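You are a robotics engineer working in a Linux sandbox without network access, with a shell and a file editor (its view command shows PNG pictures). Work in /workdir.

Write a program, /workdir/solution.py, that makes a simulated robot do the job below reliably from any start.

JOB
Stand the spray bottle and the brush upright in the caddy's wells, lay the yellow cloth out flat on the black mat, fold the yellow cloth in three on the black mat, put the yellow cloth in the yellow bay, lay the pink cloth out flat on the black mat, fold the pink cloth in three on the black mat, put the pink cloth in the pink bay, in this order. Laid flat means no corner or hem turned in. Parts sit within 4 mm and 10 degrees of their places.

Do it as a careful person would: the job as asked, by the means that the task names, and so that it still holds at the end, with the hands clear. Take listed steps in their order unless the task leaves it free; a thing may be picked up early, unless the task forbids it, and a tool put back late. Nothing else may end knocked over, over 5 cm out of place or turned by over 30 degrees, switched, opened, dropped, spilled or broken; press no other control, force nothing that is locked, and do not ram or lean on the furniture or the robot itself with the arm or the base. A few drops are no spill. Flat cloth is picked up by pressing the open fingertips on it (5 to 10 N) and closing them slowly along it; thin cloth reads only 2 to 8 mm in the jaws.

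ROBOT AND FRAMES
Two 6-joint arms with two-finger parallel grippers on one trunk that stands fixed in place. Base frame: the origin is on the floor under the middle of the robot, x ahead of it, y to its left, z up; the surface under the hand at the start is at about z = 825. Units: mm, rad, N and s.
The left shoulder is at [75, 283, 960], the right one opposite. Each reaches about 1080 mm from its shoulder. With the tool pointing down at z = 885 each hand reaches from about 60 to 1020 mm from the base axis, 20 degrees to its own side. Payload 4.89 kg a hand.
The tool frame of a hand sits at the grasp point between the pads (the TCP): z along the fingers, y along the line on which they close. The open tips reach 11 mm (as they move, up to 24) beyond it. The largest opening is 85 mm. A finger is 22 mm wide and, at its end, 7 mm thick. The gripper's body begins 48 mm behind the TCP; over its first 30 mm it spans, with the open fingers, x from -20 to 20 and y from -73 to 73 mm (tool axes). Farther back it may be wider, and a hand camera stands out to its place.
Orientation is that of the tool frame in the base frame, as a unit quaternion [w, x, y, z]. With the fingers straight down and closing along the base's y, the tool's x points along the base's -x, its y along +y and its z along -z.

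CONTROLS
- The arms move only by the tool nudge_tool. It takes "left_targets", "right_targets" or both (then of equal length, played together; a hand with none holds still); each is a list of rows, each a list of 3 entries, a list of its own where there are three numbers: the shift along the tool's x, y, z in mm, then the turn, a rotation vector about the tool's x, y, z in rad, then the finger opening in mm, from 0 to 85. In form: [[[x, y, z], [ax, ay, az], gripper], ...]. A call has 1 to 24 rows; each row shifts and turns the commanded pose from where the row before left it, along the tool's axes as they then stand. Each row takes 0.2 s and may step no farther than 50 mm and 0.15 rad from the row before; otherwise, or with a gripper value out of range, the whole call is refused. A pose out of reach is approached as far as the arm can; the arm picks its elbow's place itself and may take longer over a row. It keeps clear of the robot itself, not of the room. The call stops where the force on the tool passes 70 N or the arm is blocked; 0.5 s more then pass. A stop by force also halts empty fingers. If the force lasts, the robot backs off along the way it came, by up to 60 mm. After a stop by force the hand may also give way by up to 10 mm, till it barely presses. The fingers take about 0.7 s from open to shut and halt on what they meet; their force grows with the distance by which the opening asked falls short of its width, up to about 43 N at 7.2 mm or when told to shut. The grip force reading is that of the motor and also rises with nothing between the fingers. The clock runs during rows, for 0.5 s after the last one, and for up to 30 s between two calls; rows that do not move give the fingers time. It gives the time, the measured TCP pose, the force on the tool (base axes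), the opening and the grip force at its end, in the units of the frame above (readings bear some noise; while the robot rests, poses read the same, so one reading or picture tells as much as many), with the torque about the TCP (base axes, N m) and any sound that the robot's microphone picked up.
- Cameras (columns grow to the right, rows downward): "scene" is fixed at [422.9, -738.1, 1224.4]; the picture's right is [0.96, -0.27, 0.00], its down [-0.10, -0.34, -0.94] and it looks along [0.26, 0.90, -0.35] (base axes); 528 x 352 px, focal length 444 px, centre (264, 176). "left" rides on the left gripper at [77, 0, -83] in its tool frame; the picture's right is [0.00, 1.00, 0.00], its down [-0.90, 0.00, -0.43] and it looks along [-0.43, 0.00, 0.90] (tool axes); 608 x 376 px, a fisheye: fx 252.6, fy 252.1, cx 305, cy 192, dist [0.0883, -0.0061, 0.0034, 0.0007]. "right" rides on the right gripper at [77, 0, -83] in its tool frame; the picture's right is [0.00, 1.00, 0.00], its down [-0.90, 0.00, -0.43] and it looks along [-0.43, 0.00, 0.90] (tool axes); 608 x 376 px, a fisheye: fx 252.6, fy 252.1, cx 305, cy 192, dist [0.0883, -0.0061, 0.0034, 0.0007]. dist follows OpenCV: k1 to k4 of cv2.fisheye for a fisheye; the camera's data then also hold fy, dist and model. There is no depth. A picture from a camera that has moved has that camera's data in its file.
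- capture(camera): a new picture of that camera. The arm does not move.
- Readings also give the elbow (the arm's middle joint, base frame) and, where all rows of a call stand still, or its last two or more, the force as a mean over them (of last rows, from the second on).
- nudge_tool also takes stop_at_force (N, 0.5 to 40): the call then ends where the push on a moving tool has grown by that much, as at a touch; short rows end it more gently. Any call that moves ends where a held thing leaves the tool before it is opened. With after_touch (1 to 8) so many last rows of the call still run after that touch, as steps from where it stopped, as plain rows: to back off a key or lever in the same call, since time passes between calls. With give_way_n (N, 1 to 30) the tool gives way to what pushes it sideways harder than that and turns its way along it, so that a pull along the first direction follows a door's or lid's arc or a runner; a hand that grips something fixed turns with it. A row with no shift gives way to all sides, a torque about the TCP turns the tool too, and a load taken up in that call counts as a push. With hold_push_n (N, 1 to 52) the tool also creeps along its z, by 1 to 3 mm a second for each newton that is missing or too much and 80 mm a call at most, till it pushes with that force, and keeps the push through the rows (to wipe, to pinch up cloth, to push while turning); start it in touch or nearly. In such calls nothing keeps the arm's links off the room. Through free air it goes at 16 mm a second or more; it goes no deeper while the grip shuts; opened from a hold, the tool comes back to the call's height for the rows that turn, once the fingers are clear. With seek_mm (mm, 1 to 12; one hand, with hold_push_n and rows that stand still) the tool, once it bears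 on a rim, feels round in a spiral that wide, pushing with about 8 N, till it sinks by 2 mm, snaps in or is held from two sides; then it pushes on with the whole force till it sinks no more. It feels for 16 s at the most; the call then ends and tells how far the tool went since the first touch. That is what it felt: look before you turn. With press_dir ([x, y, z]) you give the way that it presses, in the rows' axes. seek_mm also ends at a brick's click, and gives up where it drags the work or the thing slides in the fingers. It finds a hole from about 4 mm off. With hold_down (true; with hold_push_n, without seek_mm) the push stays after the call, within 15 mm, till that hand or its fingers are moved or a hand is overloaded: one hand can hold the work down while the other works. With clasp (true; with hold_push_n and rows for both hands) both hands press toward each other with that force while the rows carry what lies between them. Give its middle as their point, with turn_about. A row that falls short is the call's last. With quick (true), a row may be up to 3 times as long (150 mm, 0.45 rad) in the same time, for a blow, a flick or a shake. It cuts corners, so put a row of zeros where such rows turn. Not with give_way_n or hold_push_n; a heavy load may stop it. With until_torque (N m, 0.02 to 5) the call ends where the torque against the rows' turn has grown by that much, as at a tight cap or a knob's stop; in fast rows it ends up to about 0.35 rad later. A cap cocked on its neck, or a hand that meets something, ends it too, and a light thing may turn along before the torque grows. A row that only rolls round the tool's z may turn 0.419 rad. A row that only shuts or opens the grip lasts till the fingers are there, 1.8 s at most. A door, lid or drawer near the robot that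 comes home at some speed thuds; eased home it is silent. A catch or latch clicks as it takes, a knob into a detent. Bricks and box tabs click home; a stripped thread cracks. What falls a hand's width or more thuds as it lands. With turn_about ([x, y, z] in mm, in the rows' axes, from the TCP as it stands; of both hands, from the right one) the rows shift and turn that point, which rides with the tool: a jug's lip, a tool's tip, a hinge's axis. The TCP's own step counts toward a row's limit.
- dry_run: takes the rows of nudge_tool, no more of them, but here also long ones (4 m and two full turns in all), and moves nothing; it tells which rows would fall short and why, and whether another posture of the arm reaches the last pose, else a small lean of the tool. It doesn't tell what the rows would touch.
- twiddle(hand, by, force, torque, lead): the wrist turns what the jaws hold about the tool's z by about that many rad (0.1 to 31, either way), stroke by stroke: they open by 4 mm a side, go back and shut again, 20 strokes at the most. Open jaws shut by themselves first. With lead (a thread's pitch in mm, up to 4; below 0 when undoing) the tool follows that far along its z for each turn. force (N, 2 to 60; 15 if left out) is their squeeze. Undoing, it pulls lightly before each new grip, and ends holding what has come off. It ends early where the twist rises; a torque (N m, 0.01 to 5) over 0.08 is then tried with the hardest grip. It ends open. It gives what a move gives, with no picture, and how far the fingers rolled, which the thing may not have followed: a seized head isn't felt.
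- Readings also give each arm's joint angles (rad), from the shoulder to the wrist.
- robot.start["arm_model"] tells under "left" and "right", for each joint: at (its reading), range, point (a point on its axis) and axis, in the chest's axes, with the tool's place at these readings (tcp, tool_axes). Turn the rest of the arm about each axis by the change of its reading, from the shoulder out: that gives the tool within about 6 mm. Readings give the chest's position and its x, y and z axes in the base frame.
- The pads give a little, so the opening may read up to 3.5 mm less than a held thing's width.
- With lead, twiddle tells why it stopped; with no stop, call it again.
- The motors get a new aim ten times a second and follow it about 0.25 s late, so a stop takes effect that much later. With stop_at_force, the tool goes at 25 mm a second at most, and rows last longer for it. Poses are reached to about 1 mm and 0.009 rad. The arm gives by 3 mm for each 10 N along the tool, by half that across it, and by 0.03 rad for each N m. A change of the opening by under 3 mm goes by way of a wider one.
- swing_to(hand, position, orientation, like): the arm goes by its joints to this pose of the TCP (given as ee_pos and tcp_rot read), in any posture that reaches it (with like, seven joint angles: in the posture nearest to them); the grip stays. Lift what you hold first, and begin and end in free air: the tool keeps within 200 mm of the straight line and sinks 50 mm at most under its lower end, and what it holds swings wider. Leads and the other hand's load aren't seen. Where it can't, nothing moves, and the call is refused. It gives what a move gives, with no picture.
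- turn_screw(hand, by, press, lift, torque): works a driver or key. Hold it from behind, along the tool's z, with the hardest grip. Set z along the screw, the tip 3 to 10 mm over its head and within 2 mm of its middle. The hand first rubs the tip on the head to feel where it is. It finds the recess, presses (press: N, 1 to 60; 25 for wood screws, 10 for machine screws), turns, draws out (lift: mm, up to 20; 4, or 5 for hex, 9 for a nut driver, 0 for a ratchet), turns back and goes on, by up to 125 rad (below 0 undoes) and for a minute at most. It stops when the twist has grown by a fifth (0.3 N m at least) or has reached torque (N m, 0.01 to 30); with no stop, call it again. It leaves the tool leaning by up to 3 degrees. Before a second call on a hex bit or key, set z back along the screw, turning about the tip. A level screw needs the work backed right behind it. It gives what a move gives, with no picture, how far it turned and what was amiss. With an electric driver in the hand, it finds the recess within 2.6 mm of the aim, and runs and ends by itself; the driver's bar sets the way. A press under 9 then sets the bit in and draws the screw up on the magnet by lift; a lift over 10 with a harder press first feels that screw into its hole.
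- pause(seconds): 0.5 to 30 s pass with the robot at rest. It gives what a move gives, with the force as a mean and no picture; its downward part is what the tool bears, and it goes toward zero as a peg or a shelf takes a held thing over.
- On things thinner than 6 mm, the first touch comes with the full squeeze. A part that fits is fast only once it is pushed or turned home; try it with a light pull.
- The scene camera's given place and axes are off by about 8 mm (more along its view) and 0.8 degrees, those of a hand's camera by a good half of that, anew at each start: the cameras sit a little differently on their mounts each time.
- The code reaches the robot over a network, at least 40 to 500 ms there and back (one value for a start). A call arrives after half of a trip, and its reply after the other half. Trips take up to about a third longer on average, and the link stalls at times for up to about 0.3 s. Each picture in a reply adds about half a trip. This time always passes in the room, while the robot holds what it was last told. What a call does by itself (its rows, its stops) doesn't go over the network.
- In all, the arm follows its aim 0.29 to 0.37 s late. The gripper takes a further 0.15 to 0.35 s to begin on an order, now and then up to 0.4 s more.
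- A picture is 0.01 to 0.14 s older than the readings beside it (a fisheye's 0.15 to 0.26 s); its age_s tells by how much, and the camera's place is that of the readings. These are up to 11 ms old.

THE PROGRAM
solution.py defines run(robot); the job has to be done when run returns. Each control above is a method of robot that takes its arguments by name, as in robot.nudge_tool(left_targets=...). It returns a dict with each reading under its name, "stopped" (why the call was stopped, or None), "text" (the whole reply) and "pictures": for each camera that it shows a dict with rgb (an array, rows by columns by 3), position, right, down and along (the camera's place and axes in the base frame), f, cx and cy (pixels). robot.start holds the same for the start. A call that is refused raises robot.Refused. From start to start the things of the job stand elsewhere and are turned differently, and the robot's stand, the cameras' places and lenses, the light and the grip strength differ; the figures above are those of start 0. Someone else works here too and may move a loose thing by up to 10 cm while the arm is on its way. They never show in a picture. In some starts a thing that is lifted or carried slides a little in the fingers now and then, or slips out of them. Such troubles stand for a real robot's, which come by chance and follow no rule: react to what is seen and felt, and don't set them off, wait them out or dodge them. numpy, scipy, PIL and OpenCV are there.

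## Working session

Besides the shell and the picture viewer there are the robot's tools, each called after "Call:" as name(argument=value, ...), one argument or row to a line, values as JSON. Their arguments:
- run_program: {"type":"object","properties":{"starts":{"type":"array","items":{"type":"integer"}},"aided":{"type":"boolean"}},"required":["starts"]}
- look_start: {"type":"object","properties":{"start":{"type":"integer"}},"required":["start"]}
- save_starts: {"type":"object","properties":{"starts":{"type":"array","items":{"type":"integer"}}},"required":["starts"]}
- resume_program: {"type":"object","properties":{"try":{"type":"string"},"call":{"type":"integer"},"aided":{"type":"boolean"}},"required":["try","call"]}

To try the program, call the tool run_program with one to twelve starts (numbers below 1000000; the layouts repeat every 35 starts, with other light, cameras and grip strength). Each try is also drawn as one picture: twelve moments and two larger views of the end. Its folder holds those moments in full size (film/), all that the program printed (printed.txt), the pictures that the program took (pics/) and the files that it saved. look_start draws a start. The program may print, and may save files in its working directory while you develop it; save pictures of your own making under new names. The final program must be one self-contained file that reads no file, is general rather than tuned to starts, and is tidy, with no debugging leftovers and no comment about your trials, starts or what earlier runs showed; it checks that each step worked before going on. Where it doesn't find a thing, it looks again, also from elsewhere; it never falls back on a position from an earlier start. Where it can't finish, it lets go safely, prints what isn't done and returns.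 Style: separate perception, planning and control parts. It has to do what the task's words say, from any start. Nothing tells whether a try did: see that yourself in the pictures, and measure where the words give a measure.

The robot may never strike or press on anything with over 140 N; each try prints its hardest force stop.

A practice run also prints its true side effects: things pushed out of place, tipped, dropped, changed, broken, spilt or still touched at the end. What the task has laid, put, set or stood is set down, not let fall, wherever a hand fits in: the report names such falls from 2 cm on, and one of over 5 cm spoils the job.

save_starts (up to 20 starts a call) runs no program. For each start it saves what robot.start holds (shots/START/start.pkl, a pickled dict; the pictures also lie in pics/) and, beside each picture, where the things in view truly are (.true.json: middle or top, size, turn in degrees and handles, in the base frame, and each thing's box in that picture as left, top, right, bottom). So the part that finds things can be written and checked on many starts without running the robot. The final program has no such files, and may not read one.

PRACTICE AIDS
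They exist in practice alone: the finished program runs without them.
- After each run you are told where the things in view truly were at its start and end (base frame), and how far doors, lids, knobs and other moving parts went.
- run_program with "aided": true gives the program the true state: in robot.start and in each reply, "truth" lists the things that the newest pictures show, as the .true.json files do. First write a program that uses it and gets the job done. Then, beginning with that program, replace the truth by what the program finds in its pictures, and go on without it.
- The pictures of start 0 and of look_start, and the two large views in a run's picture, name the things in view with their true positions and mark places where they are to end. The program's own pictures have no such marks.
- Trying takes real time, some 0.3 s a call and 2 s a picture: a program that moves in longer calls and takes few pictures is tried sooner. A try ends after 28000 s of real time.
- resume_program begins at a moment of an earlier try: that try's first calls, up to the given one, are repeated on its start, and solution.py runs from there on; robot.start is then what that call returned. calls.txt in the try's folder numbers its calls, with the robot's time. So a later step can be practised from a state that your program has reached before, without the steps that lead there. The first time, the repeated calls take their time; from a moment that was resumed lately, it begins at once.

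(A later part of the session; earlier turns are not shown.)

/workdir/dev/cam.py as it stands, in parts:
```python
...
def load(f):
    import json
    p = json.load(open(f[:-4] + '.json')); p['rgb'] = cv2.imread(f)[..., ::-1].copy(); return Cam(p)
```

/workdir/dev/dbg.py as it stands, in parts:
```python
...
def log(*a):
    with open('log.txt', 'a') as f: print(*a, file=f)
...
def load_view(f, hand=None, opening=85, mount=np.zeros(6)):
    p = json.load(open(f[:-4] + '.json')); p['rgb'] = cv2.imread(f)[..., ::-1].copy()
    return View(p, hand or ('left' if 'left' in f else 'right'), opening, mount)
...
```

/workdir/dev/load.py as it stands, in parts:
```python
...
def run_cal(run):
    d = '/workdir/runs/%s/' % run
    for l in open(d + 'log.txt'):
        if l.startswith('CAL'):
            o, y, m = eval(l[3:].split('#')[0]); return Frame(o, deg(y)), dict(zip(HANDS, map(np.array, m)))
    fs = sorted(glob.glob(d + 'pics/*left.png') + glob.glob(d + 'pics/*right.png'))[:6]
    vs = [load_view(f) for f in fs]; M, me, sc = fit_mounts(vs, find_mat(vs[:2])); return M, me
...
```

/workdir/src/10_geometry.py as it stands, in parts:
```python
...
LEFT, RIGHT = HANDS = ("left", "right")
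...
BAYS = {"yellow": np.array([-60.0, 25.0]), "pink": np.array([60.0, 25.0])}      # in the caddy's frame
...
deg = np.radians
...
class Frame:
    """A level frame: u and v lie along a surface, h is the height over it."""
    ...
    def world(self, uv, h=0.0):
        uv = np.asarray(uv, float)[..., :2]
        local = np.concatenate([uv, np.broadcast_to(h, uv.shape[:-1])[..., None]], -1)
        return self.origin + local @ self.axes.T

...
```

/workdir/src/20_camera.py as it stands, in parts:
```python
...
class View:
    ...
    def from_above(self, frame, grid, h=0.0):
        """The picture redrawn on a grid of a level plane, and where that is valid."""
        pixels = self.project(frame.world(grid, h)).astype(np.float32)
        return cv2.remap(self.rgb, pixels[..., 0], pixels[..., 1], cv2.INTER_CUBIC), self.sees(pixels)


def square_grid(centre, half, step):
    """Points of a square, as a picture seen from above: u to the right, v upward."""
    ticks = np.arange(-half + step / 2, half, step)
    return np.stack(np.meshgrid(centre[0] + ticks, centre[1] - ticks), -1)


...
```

```bash
cd /workdir && sed -n 1,60p runs/019_start1137/calls.txt | cut -c1-220; python3 - <<'E'
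import json,glob
for t in json.load(open('shots/0/pics/000_scene.true.json'))['things']: print(t)
E
```

```text
1 5.6 s nudge_tool
2 5.7 s capture
3 10.9 s nudge_tool
4 10.9 s capture
5 14.1 s nudge_tool
6 14.1 s capture
7 19.1 s nudge_tool
8 19.2 s capture
9 26.9 s nudge_tool
10 26.9 s capture
11 31.0 s nudge_tool
12 31.1 s capture
13 37.1 s nudge_tool
14 37.1 s capture
15 40.6 s nudge_tool
16 40.6 s capture
17 42.4 s nudge_tool
18 46.9 s nudge_tool
19 46.9 s capture
20 50.8 s nudge_tool
21 55.9 s nudge_tool
22 57.1 s nudge_tool
23 62.2 s nudge_tool
24 65.0 s nudge_tool
25 66.9 s nudge_tool
26 71.0 s nudge_tool
27 71.0 s capture
28 72.2 s nudge_tool
29 72.2 s capture
30 75.6 s nudge_tool
31 75.7 s capture
32 80.9 s nudge_tool
33 81.0 s capture
34 87.0 s nudge_tool
35 87.1 s capture
36 88.7 s nudge_tool
37 93.5 s nudge_tool
38 93.6 s capture
39 97.0 s nudge_tool
40 103.7 s nudge_tool
41 107.0 s nudge_tool
42 108.0 s nudge_tool
43 111.9 s nudge_tool
44 111.9 s capture
45 117.0 s nudge_tool
46 117.2 s capture
47 121.2 s nudge_tool
48 121.2 s capture
49 123.7 s nudge_tool
50 123.7 s capture
51 126.5 s nudge_tool
52 126.6 s capture
53 131.3 s nudge_tool
54 131.3 s capture
55 136.0 s nudge_tool
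56 136.0 s capture
57 139.5 s nudge_tool
58 139.6 s capture
59 143.3 s nudge_tool
60 143.4 s capture
{'name': 'screen spray bottle', 'centre': [613.0, 279.0, 882.0], 'size': [34.0, 34.0, 114.0], 'yaw': 19.0, 'tilt': 0, 'foot_top_z': [825.0, 939.0], 'box': [222, 136, 237, 184]}
{'name': 'dusting brush', 'centre': [749.0, 352.0, 867.0], 'size': [19.0, 19.0, 85.0], 'yaw': -40.0, 'tilt': 0, 'foot_top_z': [825.0, 910.0], 'box': [271, 136, 278, 161]}
{'name': 'yellow cloth', 'centre': [748.0, 250.0, 841.0], 'corners': [[829.0, 225.0, 836.0], [697.0, 320.0, 829.0], [656.0, 303.0, 826.0], [767.0, 170.0, 833.0]], 'top_z': 874.0, 'box': [245, 159, 321, 190]}
{'name': 'black mat', 'top': [541.0, 42.0, 827.0], 'size': [306.0, 306.0], 'yaw': -135.0}
{'name': 'yellow bay', 'top': [749.0, -93.0, 829.0], 'size': [114.0, 280.0], 'yaw': -45.0}
{'name': 'pink cloth', 'centre': [945.0, 143.0, 843.0], 'corners': [[1048.0, 145.0, 841.0], [929.0, 243.0, 826.0], [869.0, 169.0, 842.0], [921.0, 54.0, 837.0]], 'top_z': 876.0, 'box': [345, 167, 418, 203]}
{'name': 'pink bay', 'top': [834.0, -177.0, 829.0], 'size': [114.0, 280.0], 'yaw': -45.0}
{'name': 'folded blue t-shirt', 'centre': [572.0, 528.0, 771.0], 'size': [215.0, 244.0, 21.0], 'yaw': -44.0, 'tilt': 0, 'foot_top_z': [761.0, 781.0], 'box': [153, 157, 239, 188]}
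{'name': 'folded blue t-shirt', 'centre': [567.0, 528.0, 750.0], 'size': [215.0, 244.0, 21.0], 'yaw': -46.0, 'tilt': 0, 'foot_top_z': [738.0, 762.0], 'box': [151, 178, 194, 194]}
{'name': 'cleaning caddy', 'centre': [774.0, -152.0, 841.0], 'size': [244.0, 338.0, 32.0], 'yaw': -45.0, 'tilt': 0, 'foot_top_z': [825.0, 857.0], 'box': [261, 199, 469, 352]}
```

```bash
cd /workdir && python3 - <<'E'
import re,glob,numpy as np
for d in sorted(glob.glob('runs/01[3-9]*')):
    try: L=open(d+'/log.txt').read().split('\n')
    except: continue
    C=[[float(x) for x in re.findall(r'-?\d+\.?\d*',l)] for l in L if l.startswith('CADDY')]
    near=[l.strip() for l in L if l.startswith('   near') and float(l.split()[-1])<0.5]
    car=[l.split()[-3] for l in L if l.startswith(' carried')]
    low=[re.findall(r'-?\d+\.?\d*',l)[2] for l in L if l.startswith('   lowered')]
    if C:
        C=np.array(C); print(d[5:],len(C),np.ptp(C,axis=0)[[0,1,3]].round(1),near[:2],car[:4],low[:4], sum(l.startswith('PICK') for l in L))
E
```

```text
016_start1000 4 [0.3 0.3 0.1] [] ['w33.1', 'w16.0'] ['3.9', '0.7'] 2
016_start1001 9 [0.2 3.6 0.7] ['near [669.4 323.9 825. ] 0.36', 'near [669.2 323.6 825. ] 0.37'] ['w33.3'] ['24.4'] 8
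016_start1002 6 [1.7 1.5 0.7] [] ['w33.2', 'w33.2', 'w33.2', 'w16.2'] ['1.5', '-1.', '24.9'] 3
016_start1003 9 [0.5 0.5 0.1] ['near [646.5 318.  825. ] 0.4', 'near [645.8 318.1 825. ] 0.41'] ['w33.1'] ['29.'] 8
016_start1004 10 [4.  3.6 1.3] ['near [668.8 340.  825. ] 0.45', 'near [669.7 340.5 825. ] 0.41'] ['w33.0'] ['23.5'] 9
016_start1005 4 [0.1 0.2 0. ] [] ['w33.9', 'w16.0'] ['-0.4', '-0.7'] 2
016_start1008 6 [2.  5.7 1.4] [] ['w33.6', 'w15.8'] ['24.', '-0.2'] 4
016_start1012 5 [1.  0.6 0.1] [] ['w33.5', 'w16.0'] ['2.', '25.6'] 3
016_start1021 4 [0.5 0.3 0.1] [] ['w33.8', 'w15.4'] ['25.2', '27.2'] 2
016_start1026 4 [0.6 0.4 0.1] [] ['w33.6', 'w15.5'] ['0.4', '24.8'] 2
016_start1027 4 [0.5 1.1 0.2] [] ['w34.0', 'w15.6'] ['26.5', '23.8'] 2
016_start1033 4 [2.6 3.8 1. ] [] ['w33.8', 'w16.0'] ['25.4', '2.3'] 2
017_start1051 4 [0.  0.1 0.1] [] ['w33.2', 'w16.1'] ['2.6', '25.2'] 2
017_start1052 8 [0.4 0.6 0.1] [] ['w33.1', 'w16.4'] ['2.2', '25.6'] 2
017_start1053 10 [0.7 0.6 0.2] [] ['w33.2', 'w16.1'] ['24.4', '1.'] 2
017_start1055 5 [0.4 0.6 0.2] [] ['w33.9', 'w16.1'] ['-0.5', '-1.5'] 2
017_start1059 10 [1.1 1.2 0.1] [] ['w33.6', 'w15.5'] ['25.9', '0.9'] 2
017_start1061 7 [0.9 0.7 0.1] [] ['w33.6', 'w15.5'] ['-0.2', '24.5'] 2
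017_start1063 5 [1.6 0.9 0.4] [] ['w33.9', 'w16.0'] ['26.7', '25.3'] 2
017_start1066 8 [1.  0.8 0.2] ['near [ 734.6 -241.7  842. ] 0.0'] ['w34.0', 'w15.7'] ['24.9', '26.7'] 2
017_start1069 7 [0.6 0.6 0.1] [] ['w33.5', 'w15.9'] ['24.8', '1.2'] 2
017_start1073 7 [0.7 0.9 0.2] ['near [645.9 316.7 825. ] 0.47'] ['w33.3', 'w15.6'] ['19.3', '16.7'] 2
017_start1078 7 [0.4 0.4 0.1] [] ['w0.0', 'w33.3', 'w16.3'] ['3.3', '15.5'] 3
017_start1083 7 [0.4 0.9 0.2] [] ['w34.2', 'w16.3'] ['27.3', '26.8'] 2
018_start1089 9 [0.5 0.5 0.2] [] ['w32.9', 'w15.8'] ['24.', '28.9'] 2
018_start1093 9 [1.2 0.7 0.3] [] ['w33.3', 'w15.6'] ['24.2', '27.5'] 2
018_start1095 8 [3.6 5.5 1.6] [] ['w33.4', 'w15.9'] ['0.8', '24.4'] 2
018_start1099 10 [0.8 1.4 0.2] [] ['w34.1', 'w15.8'] ['-0.5', '25.'] 2
018_start1100 9 [1.1 1.  0.2] [] ['w33.1', 'w15.9'] ['26.7', '1.1'] 2
018_start1102 7 [0.4 0.9 0.1] [] ['w33.8', 'w15.8'] ['2.', '26.3'] 2
018_start1111 8 [0.8 1.2 0.1] [] ['w32.9', 'w15.5'] ['25.4', '11.7'] 2
018_start1112 9 [0.6 1.7 0.3] [] ['w33.4', 'w16.0'] ['0.7', '15.'] 2
018_start1114 4 [0.7 0.9 0. ] [] ['w32.7', 'w15.5'] ['30.', '-0.4'] 2
018_start1115 7 [1.4 4.  1.2] [] ['w19.3'] [] 1
018_start1116 10 [1.  0.8 0.1] [] ['w34.1', 'w16.1'] ['24.1', '1.2'] 2
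018_start1119 9 [0.7 0.5 0.1] ['near [ 649.2 -190.6  836.5] 0.18', 'near [ 667.2 -221.8  836.5] 0.25'] ['w34.1', 'w0.0'] ['28.9'] 2
019_start1120 10 [0.6 2.1 0.3] [] ['w33.3', 'w16.0'] ['35.2', '25.'] 2
019_start1121 7 [0.6 0.8 0.1] [] ['w33.5', 'w16.0'] ['24.8', '25.4'] 2
019_start1123 10 [1.1 0.7 0.2] [] ['w33.5', 'w16.1'] ['24.7', '10.1'] 2
019_start1126 9 [ 20.8 123.2  53.5] ['near [602.7 -69.8 829. ] 0.0', 'near [602.3 -69.6 829. ] 0.0'] ['w33.4', 'w15.8', 'w16.0'] ['3.3', '30.3', '22.4'] 8
019_start1129 9 [0.9 0.9 0.3] [] ['w33.6', 'w15.5'] ['14.6', '25.2'] 2
019_start1131 8 [0.6 1.2 0.1] [] ['w33.3', 'w15.4'] ['1.9', '26.'] 2
019_start1133 9 [0.6 0.8 0.1] [] ['w34.0', 'w16.2'] ['-0.2', '0.1'] 2
019_start1137 9 [0.6 0.5 0.1] ['near [ 631.5 -226.   836.5] 0.01', 'near [ 628.9 -228.2  836.5] 0.02'] ['w33.9', 'w0.0'] ['-0.5'] 2
019_start1140 10 [1.2 1.5 0.2] [] ['w33.5', 'w16.0'] ['28.2', '11.1'] 2
019_start1142 9 [0.8 0.9 0.5] [] ['w33.3', 'w15.4'] ['26.5', '24.7'] 2
019_start1148 7 [0.8 0.9 0.1] [] ['w33.6', 'w15.7'] ['25.2', '27.5'] 2
019_start1152 13 [6.6 1.4 3.9] [] ['w33.9', 'w15.9', 'w15.9', 'w16.0'] ['1.', '3.2', '26.'] 4
```

```bash
cd /workdir && for r in 019_start1152 017_start1078; do echo == $r; grep -v 'caddyfit\|wellfit' runs/$r/log.txt | sed '/CLOTH/q' | cut -c1-150; done; ls runs/019_start1152/pics | head -60 | tr '\n' ' '
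```

```text
== 019_start1152
CAL [541.02, 41.54, 827.0] , -45.06 , [[-0.45931, -4.40499, 0.81547, -0.00125, -0.00567, -0.00594], [2.11702, 1.04277, 5.69318, -0.00774, 0.00928, 0.0
cal t 21.3 wall 52
CADDY [ 773.5 -152.7  829. ] -44.92
   inwell spray bottle [0. 0.] 0.0
   spot spray bottle (array([650.1, 244.3, 825. ]), array([0., 0., 1.]), np.float32(0.58))
   spot brush None
   spot spray bottle (array([648.1, 244.2, 825. ]), array([0., 0., 1.]), np.float32(0.55))
   spot brush (array([668.4, 198.8, 825. ]), array([0., 0., 1.]), np.float32(0.55))
   spot spray bottle (array([647.6, 242.1, 825. ]), array([0., 0., 1.]), np.float32(0.68))
   spot brush (array([664.8, 196.6, 825. ]), array([0., 0., 1.]), np.float32(0.49))
PICK spray bottle [647.6 242.1 825. ] [  0.  10. -40.]
   near [647.6 245.1 825. ] 0.68
   near [648.6 245.5 825. ] 0.77
CADDY [ 774.3 -152.9  829. ] -45.01
   inwell spray bottle [0. 0.] 0.0
   spot spray bottle (array([650.5, 244. , 825. ]), array([0., 0., 1.]), np.float32(0.58))
   spot brush None
   spot spray bottle (array([647.9, 244.4, 825. ]), array([0., 0., 1.]), np.float32(0.56))
   spot brush (array([668.9, 198. , 825. ]), array([0., 0., 1.]), np.float32(0.54))
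   spot spray bottle (array([647.8, 242. , 825. ]), array([0., 0., 1.]), np.float32(0.67))
   spot brush (array([665.9, 195.5, 825. ]), array([0., 0., 1.]), np.float32(0.5))
PICK spray bottle [647.8 242.  825. ] [  0.  10. -40.]
   near [648.3 245.  825. ] 0.7
   near [648.5 245.2 825. ] 0.76
CADDY [ 774.4 -153.   829. ] -45.07
   inwell spray bottle [0. 0.] 0.0
   spot spray bottle (array([647.8, 245.6, 825. ]), array([0., 0., 1.]), np.float32(0.59))
   spot brush (array([669.3, 188.4, 832.5]), array([-0.92, -0.39,  0.  ]), np.float32(0.69))
PICK spray bottle [647.8 245.6 825. ] [  0.  10. -40.]
   near [648.8 247.6 825. ] 0.69
   near [648.8 248.1 825. ] 0.79
 shut t 117.0 l w33.9 wall 282
   ahead -0.3 [648.8 247.9 825. ]
 carried t 122.8 l w33.9 wall 294
   miss [ 0.3 -0.9 -0.4]
   lowered [0.1 0.  1. ] [0.1 0.1 0.9] stopped in row 21 (left hand): the force on the tool changed by as much as was asked; the commanded pose now li
CADDY [ 773.9 -152.9  829. ] -45.02
   inwell spray bottle [0.5 0. ] 0.6
DONE spray bottle t 137.8 wall 321
CADDY [ 773.7 -152.8  829. ] -45.08
   inwell brush [0. 0.] 0.0
   spot spray bottle (array([650.3, 195.5, 825. ]), array([0., 0., 1.]), np.float32(0.25))
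   spot brush (array([666.4, 197. , 832.5]), array([-0.85, -0.53,  0.  ]), np.float32(0.73))
RIGHTING brush [666. 197. 832.] [-0.85 -0.53  0.  ]
   near [664.4 195.8 832.5] 0.78
   near [668.4 197.8 832.5] 0.77
 shut t 165.1 l w15.9 wall 372
 carried t 169.2 l w15.9 wall 379
 carried t 177.6 l w15.9 wall 396
   miss [-0.3 -0.4 -0.4]
   lowered [ 0.6 -0.3  3.2] [ 0.4 -0.1  0. ] stopped in row 13 (left hand): the force on the tool changed by as much as was asked; the commanded pose 
CADDY [ 774.1 -152.6  829. ] -44.99
   inwell brush [0. 0.] 0.0
   spot spray bottle (array([550.9,  70.1, 844. ]), array([ 0.52, -0.86,  0.  ]), np.float32(0.26))
   spot brush (array([576.7,  35.6, 827. ]), array([0., 0., 1.]), np.float32(0.61))
PICK brush [576.7  35.6 827. ] [-30. 100. 100.]
   near [576.7  37.1 827. ] 0.73
   near [575.1  37.8 827. ] 0.9
 shut t 213.3 l w16.0 wall 460
   ahead 1.1 [576.1  37.8 827. ]
 carried t 217.9 l w16.0 wall 470
   miss [ 0.5  0.4 -0.3]
   lowered [ 0.5  1.1 26. ] [ 0.  -0.2 -0.4] stopped in row 9 (left hand): the force on the tool changed by as much as was asked; the commanded pose n
   pushed {} [0.5 1.2 7.2] [-1.9  3.1 -0.5]
   sunk [0.6 1.2 0.7] [-2.9  3.7  4.7]
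CADDY [ 774.1 -153.5  829. ] -44.96
   inwell brush [-0.5  1. ] 0.73
DONE brush t 237.9 wall 504
CLOTH yellow 0.7
== 017_start1078
CAL [611.04, 42.12, 827.0] , -45.075 , [[4.64711, -2.44489, -4.9881, -0.00603, 0.00241, -0.00283], [-5.03109, 0.76125, -1.60597, -0.00359, 0.00653, -0
cal t 22.4 wall 58
CADDY [ 844.3 -152.4  829. ] -45.0
   inwell spray bottle [0. 0.] 0.0
   spot spray bottle (array([708.7, 247.9, 825. ]), array([0., 0., 1.]), np.float32(0.62))
   spot brush (array([693.4, 308.7, 825. ]), array([0., 0., 1.]), np.float32(0.64))
PICK spray bottle [708.7 247.9 825. ] [-20.  80.  80.]
   near [707.7 246.9 825. ] 0.7
   near [707.4 247.3 825. ] 0.81
 shut t 58.4 l w33.7 wall 110
   ahead -0.4 [707.4 247.1 825. ]
  !! SHORT stopped in row 8 (left hand): the held thing left the tool; the commanded pose is now the measured one ('left', array([ 699., -215.,  923.]
stopped in row 8 (left hand): the held thing left the tool; the commanded pose is now the measured one
 carried t 60.9 l w0.0 wall 113
CADDY [ 844.3 -152.1  829. ] -45.06
   inwell spray bottle [0. 0.] 0.0
   spot spray bottle (array([708.3, 242.1, 825. ]), array([0., 0., 1.]), np.float32(0.66))
   spot brush (array([694.1, 308.7, 825. ]), array([0., 0., 1.]), np.float32(0.61))
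PICK spray bottle [708.3 242.1 825. ] [-20.  70.  80.]
   near [707.8 242.1 825. ] 0.71
   near [707.1 242.3 825. ] 0.81
 shut t 97.4 l w34.0 wall 161
   ahead 0.0 [707.4 242.1 825. ]
 carried t 102.8 l w33.3 wall 169
   miss [ 0.6 -1.1  0.4]
   lowered [-0.  -0.9  3.3] [ 0.9  0.3 -0.5] stopped in row 21 (left hand): the force on the tool changed by as much as was asked; the commanded pose 
   sunk [ 0.  -0.6 -1.2] [0.9 1.6 2.4]
CADDY [ 844.2 -152.1  829. ] -45.04
   inwell spray bottle [0. 0.] 0.59
DONE spray bottle t 121.8 wall 192
CADDY [ 844.1 -152.2  829. ] -45.0
   inwell brush [0. 0.] 0.0
   spot spray bottle (array([697.8, 336.5, 825. ]), array([0., 0., 1.]), np.float32(0.1))
   spot brush (array([694.1, 308.7, 825. ]), array([0., 0., 1.]), np.float32(0.62))
PICK brush [694.1 308.7 825. ] [-42. 130. 110.]
   near [693.6 307.2 825. ] 0.57
   near [692.1 308.7 825. ] 0.92
 shut t 152.6 l w16.3 wall 235
   ahead -0.4 [692.4 308.4 825. ]
 carried t 161.1 l w16.3 wall 246
   miss [0.2 0.6 1.9]
   lowered [ 0.2  1.1 15.5] [-0.2  1.2 -0.5] stopped in row 14 (left hand): the force on the tool changed by as much as was asked; the commanded pose 
   sunk [ 0.2  1.4 -0.3] [-0.3  1.1  4.6]
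CADDY [ 844.1 -152.1  829. ] -45.01
   inwell brush [-1.   0.5] 0.74
DONE brush t 181.1 wall 272
CLOTH yellow
000_left.json 000_left.png 000_right.json 000_right.png 000_scene.json 000_scene.png 003_left.json 003_left.png 006_left.json 006_left.png 008_right.json 008_right.png 011_right.json 011_right.png 014_right.json 014_right.png 016_left.json 016_left.png 019_left.json 019_left.png 021_left.json 021_left.png 024_left.json 024_left.png 028_left.json 028_left.png 033_right.json 033_right.png 036_left.json 036_left.png 039_left.json 039_left.png 041_left.json 041_left.png 044_left.json 044_left.png 048_left.json 048_left.png 053_right.json 053_right.png 056_left.json 056_left.png 059_left.json 059_left.png 063_left.json 063_left.png 073_right.json 073_right.png 076_right.json 076_right.png 078_left.json 078_left.png 082_left.json 082_left.png 086_left.json 086_left.png 099_right.json 099_right.png 101_left.json 101_left.png 
```

```bash
cd /workdir && cat dev/bays.py dev/load.py; grep -H 'INBAY' runs/019*/log.txt | sed 's/runs.019_start//; s/log.txt:INBAY//; s/array//g' | cut -c1-170; ls runs/019_start1120
```

```text
import sys,cv2,glob,re,numpy as np
run,sc,cols=sys.argv[1],float(sys.argv[2]),int(sys.argv[3]); ims=[]
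for s in sys.argv[4:]:
    L=[l for l in open(f'runs/{run}_start{s}/log.txt') if l.startswith('INBAY')]
    for f,l in zip(sorted(glob.glob(f'runs/{run}_start{s}/bay*.png'),key=lambda f:int(re.findall(r'(\d+).png',f)[0])),L):
        if re.search(r'TRUE \[-[23]\d\d',l): continue
        im=cv2.rotate(cv2.imread(f)[12:152,160:450],cv2.ROTATE_90_CLOCKWISE); im=cv2.resize(im,None,fx=sc,fy=sc,interpolation=cv2.INTER_CUBIC)
        t=re.search(r'top (\d+)',l); cv2.putText(im,f'{s} '+f[-6:-4]+f' h{t and t[1]}',(2,13),0,0.45,(0,0,0),1); ims.append(im)
while len(ims)%cols: ims.append(0*ims[0])
cv2.imwrite('/tmp/a.png',np.vstack([np.hstack(ims[k:k+cols]) for k in range(0,len(ims),cols)]))
import glob, os, re
exec(open('/workdir/solution.py').read())
def run_cal(run):
    d = '/workdir/runs/%s/' % run
    for l in open(d + 'log.txt'):
        if l.startswith('CAL'):
            o, y, m = eval(l[3:].split('#')[0]); return Frame(o, deg(y)), dict(zip(HANDS, map(np.array, m)))
    fs = sorted(glob.glob(d + 'pics/*left.png') + glob.glob(d + 'pics/*right.png'))[:6]
    vs = [load_view(f) for f in fs]; M, me, sc = fit_mounts(vs, find_mat(vs[:2])); return M, me
def overviews(run):
    M, me = run_cal(run)
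    for f in sorted(glob.glob('/workdir/runs/%s/pics/*right.png' % run))[3:]:
        v = load_view(f, mount=me[RIGHT])
        if abs(M.local(v.place)[2] - 333) < 20: yield M, v
1120/ None TRUE [-257.9  -53.8    2. ] top 20 -310,-172,0 -232,-180,-1 -211,66,11 -294,67,6
1120/ (([ 2.9, -6.6]), ([ 81., 247.]), np.float64(0.1)) TRUE [ 5.4 -2.2  8. ] top 30 -36,-117,30 37,-125,1 40,121,14 -37,112,27
1120/ (([ 0.9, -4.2]), ([ 86., 247.]), np.float64(-0.4)) TRUE [ 3.7 -0.5  6. ] top 31 -41,-114,31 37,-124,1 42,122,11 -38,116,23
1120/ None TRUE [-370.8  -40.4    2. ] top 15 -414,-162,5 -338,-166,14 -332,82,-1 -410,84,0
1120/ (([ 8. , -4.8]), ([ 77., 247.]), np.float64(-0.5)) TRUE [ 8.1 -8.9  8. ] top 31 -35,-120,20 37,-126,1 39,117,3 -32,114,2
1120/ (([ 5.8, -3.2]), ([ 83., 246.]), np.float64(-2.3)) TRUE [ 6.  -6.3  7. ] top 25 -43,-114,19 37,-126,3 39,117,1 -28,119,1
1121/ None TRUE [-246.6  -53.     2. ] top 14 -296,-173,-1 -219,-179,-1 -202,68,-1 -277,72,4
1121/ (([-1.1, -1.9]), ([ 83., 251.]), np.float64(-0.2)) TRUE [-1.2 -2.2  5. ] top 26 -40,-124,1 37,-127,12 40,121,4 -35,117,25
1121/ (([-2. , -1.4]), ([ 85., 250.]), np.float64(0.2)) TRUE [-1.7 -1.4  4. ] top 23 -40,-124,1 37,-127,12 40,121,2 -39,117,20
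1123/ (([ 2.6, -1.6]), ([ 98., 265.]), np.float64(-0.7)) TRUE [-253.1  -54.5    2. ] top 16 -294,-177,1 -217,-178,-1 -219,70,0 -295,68,0
1123/ (([ 3.8, -1.6]), ([ 78., 249.]), np.float64(2.6)) TRUE [ 1.  -3.5  5. ] top 24 -39,-121,10 38,-127,16 38,120,3 -42,115,1
1123/ (([ 0.1, -1.1]), ([ 84., 248.]), np.float64(1.8)) TRUE [ 0.4 -2.5  4. ] top 24 -39,-121,11 36,-127,17 39,121,1 -46,116,1
1123/ None TRUE [-350.   -53.6    3. ] top 16 -399,-176,-1 -322,-179,-1 -307,68,13 -390,70,0
1123/ (([5.5, 3. ]), ([ 78., 251.]), np.float64(0.5)) TRUE [7.  1.1 6. ] top 21 -21,-124,15 45,-120,15 39,126,16 -33,119,5
1123/ (([9. , 2.3]), ([ 68., 251.]), np.float64(0.6)) TRUE [4.9 0.7 6. ] top 20 -22,-124,14 44,-120,16 38,125,17 -34,119,5
1129/ None TRUE [-240.4  -66.7    2. ] top 15 -270,-193,12 -194,-189,-1 -214,59,-1 -290,53,1
1129/ (([-1.9,  1.2]), ([ 89., 256.]), np.float64(2.6)) TRUE [0.4 1.9 9. ] top 33 -38,-119,33 48,-120,10 29,126,10 -53,110,32
1129/ (([ 0.8, -0.2]), ([101., 270.]), np.float64(-0.2)) TRUE [-362.4  -46.9    2. ] top 21 -401,-171,-1 -319,-169,13 -321,77,2 -402,68,16
1129/ (([ 9.4, -5.3]), ([ 81., 252.]), np.float64(0.7)) TRUE [ 6.4 -3.2  7. ] top 32 -15,-122,6 41,-126,17 46,121,8 -23,120,17
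1129/ (([ 7.4, -3.3]), ([ 78., 252.]), np.float64(-1.0)) TRUE [ 5.3 -1.8  6. ] top 34 -16,-122,6 37,-124,20 46,121,8 -22,122,18
1131/ None TRUE [-250.   -32.9    4. ] top 20 -300,-153,-1 -225,-160,0 -206,87,12 -279,94,10
1131/ (([-1.5, -2.5]), ([ 77., 253.]), np.float64(0.7)) TRUE [ 0.7 -3.8  7. ] top 23 -40,-122,3 37,-124,1 43,113,3 -35,123,19
1131/ (([-3.3, -2.8]), ([ 77., 252.]), np.float64(0.8)) TRUE [-0.2 -4.4  5. ] top 24 -39,-122,3 37,-125,7 42,113,3 -37,123,10
1131/ None TRUE [-373.3  -54.     3. ] top 20 -403,-180,-1 -331,-175,11 -337,67,3 -423,63,-1
1133/ (([-2.2, -0.2]), ([ 95., 271.]), np.float64(-0.1)) TRUE [-241.3  -43.3    2. ] top 14 -294,-162,3 -215,-168,14 -195,78,-1 -272,83,0
1133/ (([-0.8,  0.9]), ([ 79., 247.]), np.float64(-1.2)) TRUE [-2.9  1.6  6. ] top 19 -42,-121,1 34,-120,1 35,125,1 -38,124,1
1133/ (([-0.6,  0.6]), ([ 81., 248.]), np.float64(-0.7)) TRUE [-1.9  0.8  5. ] top 17 -42,-121,1 38,-119,16 36,125,1 -37,123,1
1133/ None TRUE [-368.6  -43.5    3. ] top 18 -409,-164,8 -331,-164,0 -323,79,-1 -411,81,7
1133/ None TRUE [-38.2 -10.1  11. ] top 32 -75,-136,19 20,-125,4 10,116,3 -103,109,8
1140/ (([0.7, 2. ]), ([ 91., 269.]), np.float64(0.2)) TRUE [-251.4  -39.3    2. ] top 15 -277,-166,-1 -201,-158,-1 -227,87,0 -308,76,3
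1140/ (([ 3.2, -1.6]), ([ 77., 254.]), np.float64(-0.7)) TRUE [ 4.2 -3.1  6. ] top 31 -25,-125,17 31,-131,1 36,122,16 -32,116,26
1140/ (([ 1.2, -0.8]), ([ 78., 254.]), np.float64(-0.6)) TRUE [ 3.2 -2.9  6. ] top 30 -38,-115,30 31,-130,1 36,123,17 -34,117,26
1140/ None TRUE [-355.3  -50.8    2. ] top 16 -389,-176,-1 -313,-172,0 -326,75,2 -402,70,-1
1140/ (([2.9, 2.5]), ([ 79., 251.]), np.float64(1.3)) TRUE [4.2 0.5 8. ] top 34 -29,-120,21 39,-122,17 38,125,1 -39,110,34
1140/ (([1.3, 1.6]), ([ 80., 250.]), np.float64(0.3)) TRUE [2.7 0.4 6. ] top 35 -31,-120,21 38,-122,17 39,124,1 -38,111,35
1142/ None TRUE [-246.9  -60.9    2. ] top 15 -287,-184,-1 -209,-185,-1 -214,64,-1 -290,63,2
1142/ (([1.3, 0.2]), ([ 81., 253.]), np.float64(-0.5)) TRUE [-2.8 -0.5  6. ] top 27 -43,-121,2 39,-125,4 36,123,12 -39,122,3
1142/ (([2.6, 0.1]), ([ 79., 250.]), np.float64(-1.3)) TRUE [-2.8 -0.2  4. ] top 19 -43,-121,2 39,-125,4 39,123,8 -44,124,1
1142/ (([-1.9, -0.1]), ([ 97., 271.]), np.float64(-0.3)) TRUE [-355.4  -52.3    2. ] top 16 -392,-177,5 -313,-175,12 -317,72,5 -403,70,6
1142/ (([ 5.1, -0.7]), ([ 75., 248.]), np.float64(-2.2)) TRUE [ 0.6 -1.6  5. ] top 21 -40,-121,11 35,-125,15 40,121,12 -34,120,15
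1148/ None TRUE [-245.  -50.    2.] top 15 -276,-176,-1 -199,-170,-1 -217,76,-1 -297,68,7
1148/ (([6.2, 1.1]), ([ 87., 254.]), np.float64(-0.8)) TRUE [ 5.1 -1.7  8. ] top 37 -30,-112,37 36,-125,3 49,120,11 -37,121,24
1148/ (([4.1, 1.8]), ([ 88., 252.]), np.float64(-1.3)) TRUE [ 4.1 -0.5  7. ] top 30 -36,-114,30 37,-124,2 48,120,12 -40,122,17
1152/ (([-1.6, -2.6]), ([ 88., 264.]), np.float64(-0.6)) TRUE [-256.1  -59.4    2. ] top 15 -303,-180,-1 -227,-186,1 -213,61,0 -290,66,0
1152/ (([ 7.3, -1.8]), ([ 83., 252.]), np.float64(-0.2)) TRUE [ 7.9 -1.   7. ] top 35 -29,-113,35 43,-125,1 45,123,3 -32,116,23
1152/ (([ 4.2, -1.9]), ([ 85., 251.]), np.float64(0.2)) TRUE [ 6.  -0.8  7. ] top 34 -32,-115,34 44,-126,4 45,122,4 -36,116,21
1152/ None TRUE [-380.3  -45.8    2. ] top 15 -413,-172,-1 -337,-168,1 -350,80,-1 -427,74,-1
1152/ (([1.5, 1. ]), ([ 99., 254.]), np.float64(-3.2)) TRUE [13.3  1.2  6. ] top 32 -38,-114,27 43,-123,2 55,122,14 -16,121,9
1152/ (([-0.8, -0.6]), ([ 86., 251.]), np.float64(0.5)) TRUE [0.5 0.5 6. ] top 31 -43,-122,21 44,-120,6 34,123,1 -35,119,31
bay12.png
bay21.png
bay23.png
bay35.png
bay44.png
bay46.png
calls.txt
film
film.png
follow.txt
log.txt
pics
printed.txt
s01_r_off.jpg
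s02_l_off.jpg
s03_r_off.jpg
s04_l_off.jpg
s05_r_off.jpg
s06_l_off.jpg
s07_r_off.jpg
s08_l_off.jpg
s09_r_off.jpg
s10_l_off.jpg
s11_r_off.jpg
s13_l_scoop.jpg
s14_r_scoop.jpg
s15_l_carry.jpg
s16_r_carry.jpg
s17_l_open.jpg
s18_r_open.jpg
s19_l_off.jpg
s20_r_off.jpg
s22_r_off.jpg
s24_r_off.jpg
s25_l_off.jpg
s26_r_off.jpg
s27_l_off.jpg
s28_r_off.jpg
s29_l_off.jpg
s30_r_off.jpg
s31_l_off.jpg
s32_r_off.jpg
s33_l_off.jpg
s34_r_off.jpg
s36_l_scoop.jpg
s37_r_scoop.jpg
s38_l_carry.jpg
s39_r_carry.jpg
s40_l_open.jpg
s41_r_open.jpg
s42_l_off.jpg
s43_r_off.jpg
s45_r_off.jpg
solution.py
top_01.jpg
top_02.jpg
top_03.jpg
top_04.jpg
top_05.jpg
top_06.jpg
top_07.jpg
top_08.jpg
top_09.jpg
top_10.jpg
top_11.jpg
top_12.jpg
top_13.jpg
top_14.jpg
top_15.jpg
top_16.jpg
top_17.jpg
top_18.jpg
top_19.jpg
top_20.jpg
top_21.jpg
top_22.jpg
top_23.jpg
top_24.jpg
top_25.jpg
top_26.jpg
top_27.jpg
top_28.jpg
top_29.jpg
top_30.jpg
top_31.jpg
```

```bash
cd /workdir && python3 dev/bays.py 019 1.6 8 1120 1121 1123 1129 1131 1133 1140 1142 1148 1152
```

```text
(no output)
```

View /tmp/a.png

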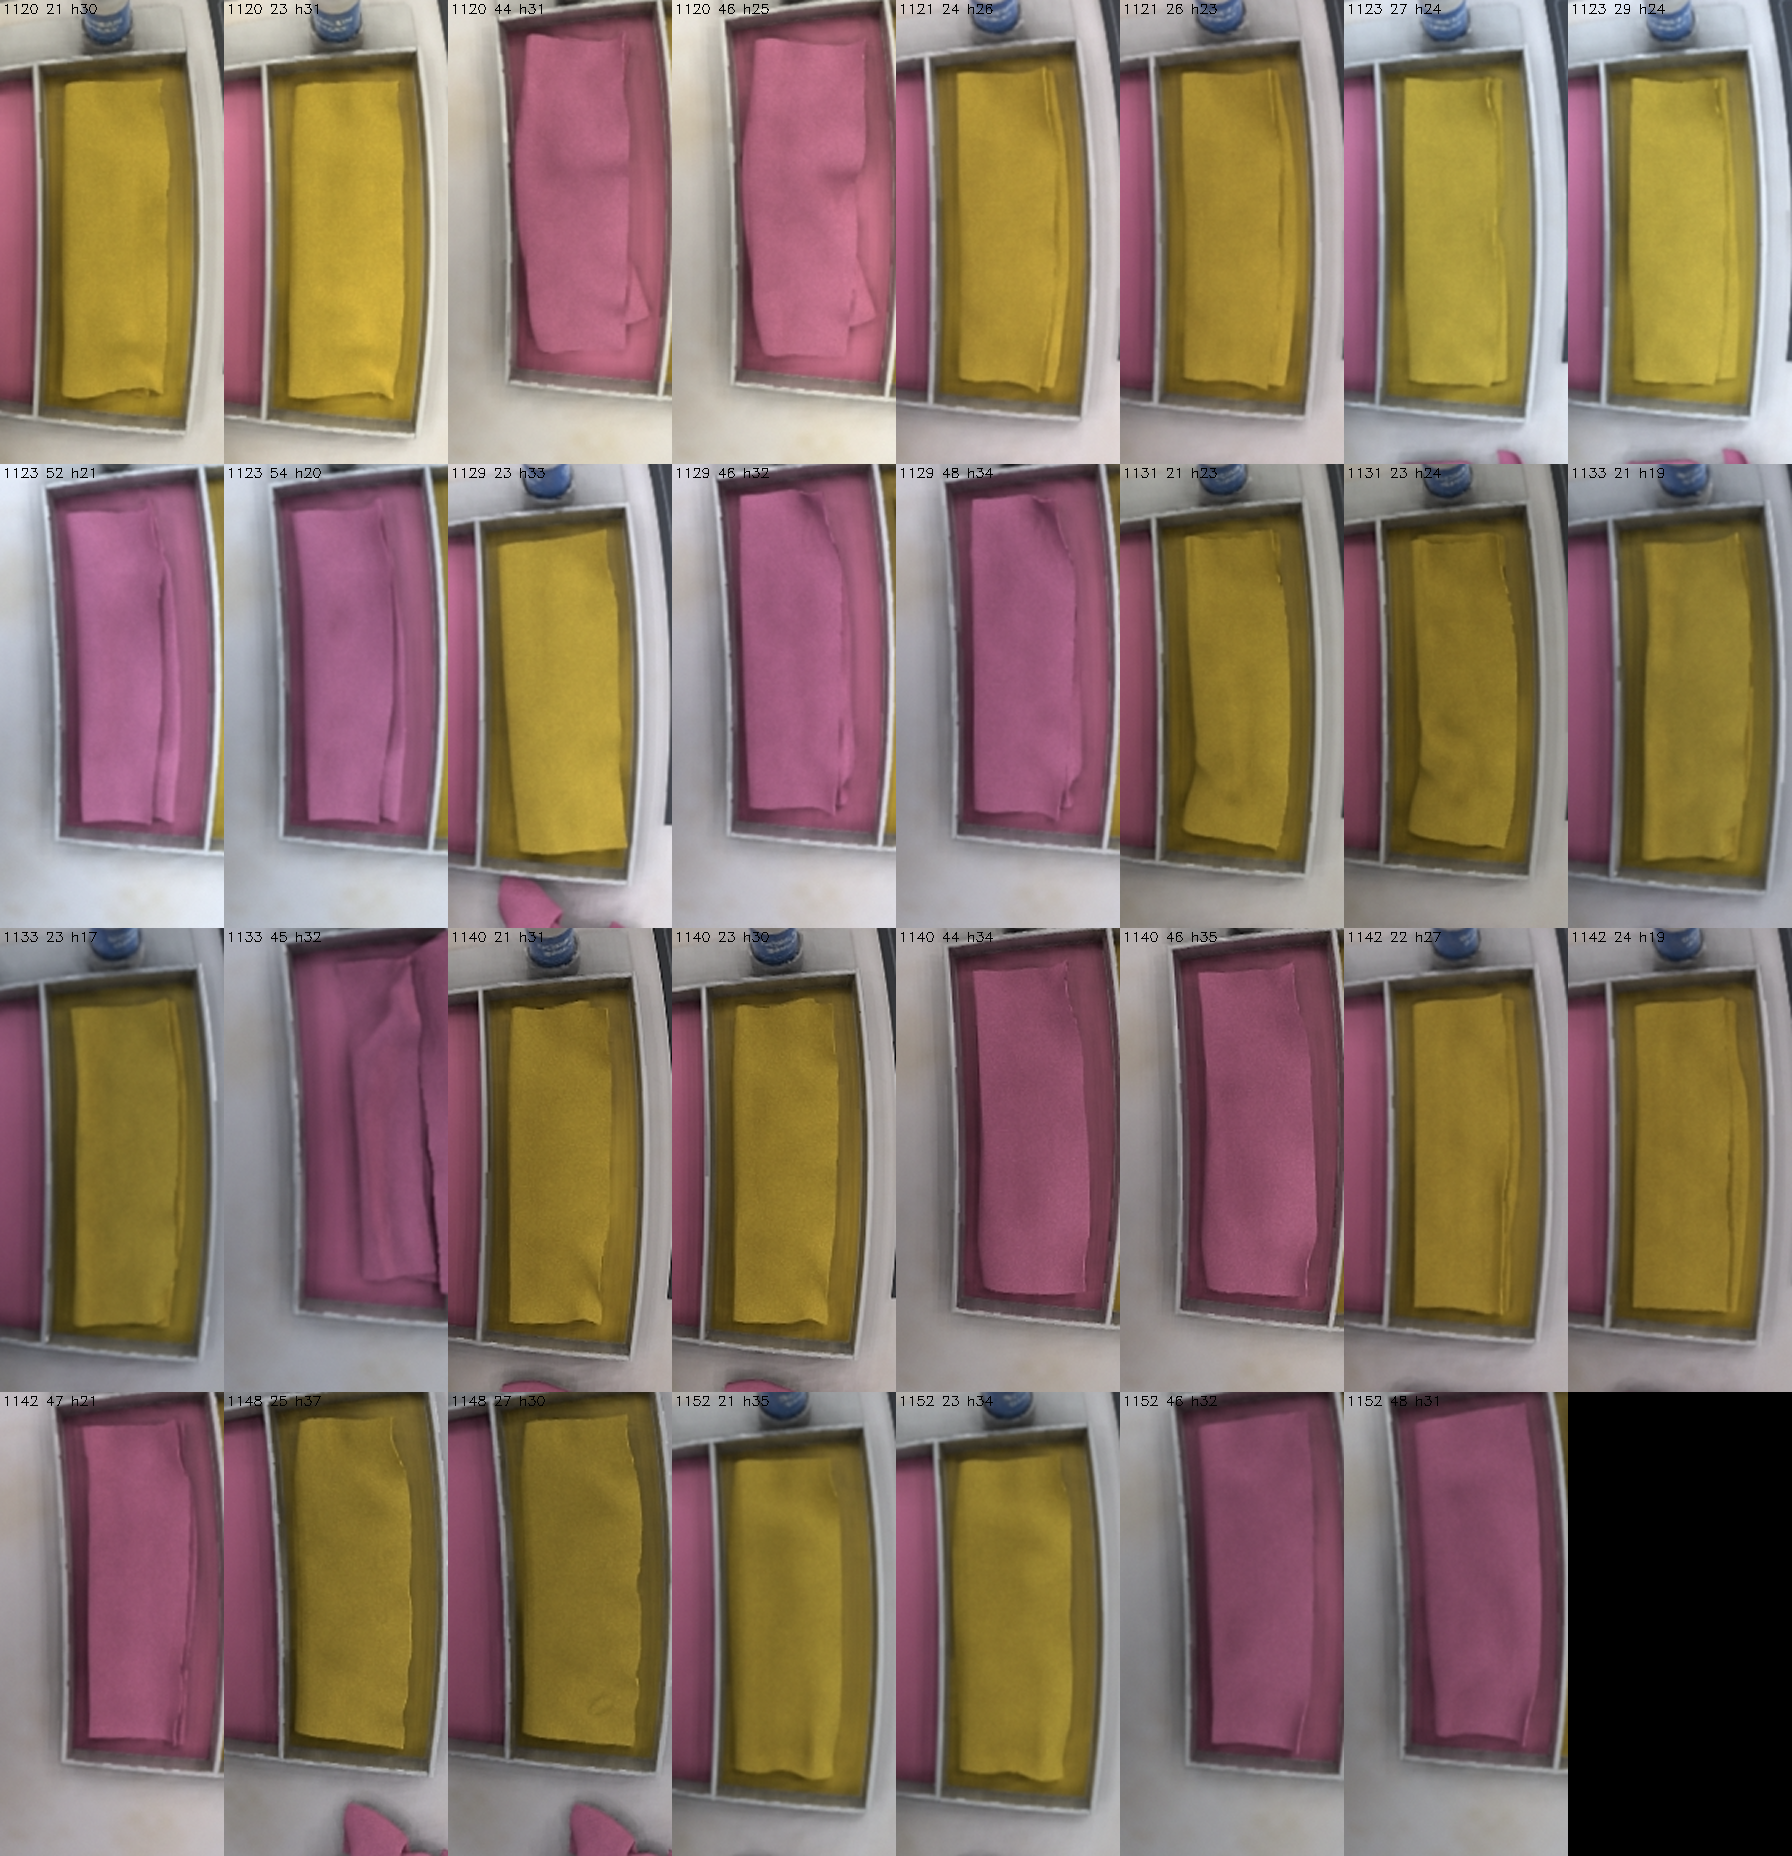

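```bash
cd /workdir && cat > dev/baydata.py <<'E'
exec(open('/workdir/dev/load.py').read())
import pickle
def bay_data(run):
    out = []
    for d in sorted(glob.glob('/workdir/runs/%s_*' % run)):
        r = os.path.basename(d); M, me = run_cal(r); colour = caddy = None; recs = []
        for l in open(d + '/log.txt'):
            if l.startswith('CLOTH'): colour = l.split()[1]
            if l.startswith('CADDY'): x = [float(v) for v in re.findall(r'-?\d+\.?\d*', l)]; caddy = Frame(x[:3], deg(x[3]))
            if l.startswith('INBAY'):
                t = [float(v) for v in re.findall(r'-?\d+\.?\d*', l.split('TRUE')[1])] if 'TRUE' in l else None
                recs.append((colour, caddy, t))
        fs = sorted(glob.glob(d + '/bay*.png'), key=lambda f: int(re.findall(r'(\d+).png', f)[0]))
        pics = {f: cv2.imread(f) for f in glob.glob(d + '/pics/*right.png')}
        for f, (colour, caddy, t) in zip(fs, recs):
            im = cv2.imread(f); src = [g for g, p in pics.items() if np.array_equal(p, im)]
            if src: out.append((r, colour, src[0], me[RIGHT], caddy.origin, caddy.yaw, t))
            else: print('no pic', f)
    return out
if __name__ == '__main__':
    import sys; D = bay_data(sys.argv[1]); pickle.dump(D, open('/workdir/dev/bay_%s.pkl' % sys.argv[1], 'wb')); print(len(D))
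E
python3 dev/baydata.py 019
cat > dev/bayratio.py <<'E'
exec(open('/workdir/dev/load.py').read())
import pickle
D = pickle.load(open('/workdir/dev/bay_019.pkl','rb')); ims=[]; empty={}
grid = square_grid((0,0),160,1.0)[:, 80:240]
for r,c,f,me,o,y,t in D:
    v = load_view(f, mount=me); bay = Frame(Frame(o,y).world(BAYS[c]), y); top = v.from_above(bay, grid, 3.0)[0].astype(np.float32)
    if t[0] < -100: empty[r,c] = top; continue
    q = np.log(cv2.GaussianBlur(top[...,0],(0,0),1)+5) - np.log(cv2.GaussianBlur(empty[r,c][...,0],(0,0),1)+5)
    q -= np.median(q[60:260,60:100]); im = cv2.cvtColor(np.uint8(np.clip(170+q*450,0,255)),cv2.COLOR_GRAY2BGR)
    for p in np.r_[[t[:3]], np.reshape(t[4:],(-1,3))]: cv2.circle(im,(int(p[0]+80),int(160-p[1])),2,(0,0,255))
    cv2.putText(im, r[-4:]+c[0], (2,12),0,0.45,(255,0,0),1); ims.append(im)
while len(ims)%11: ims.append(0*ims[0])
cv2.imwrite('/tmp/a.png',np.vstack([np.hstack(ims[k:k+11]) for k in range(0,len(ims),11)]))
E
python3 dev/bayratio.py
```

```text
49
```

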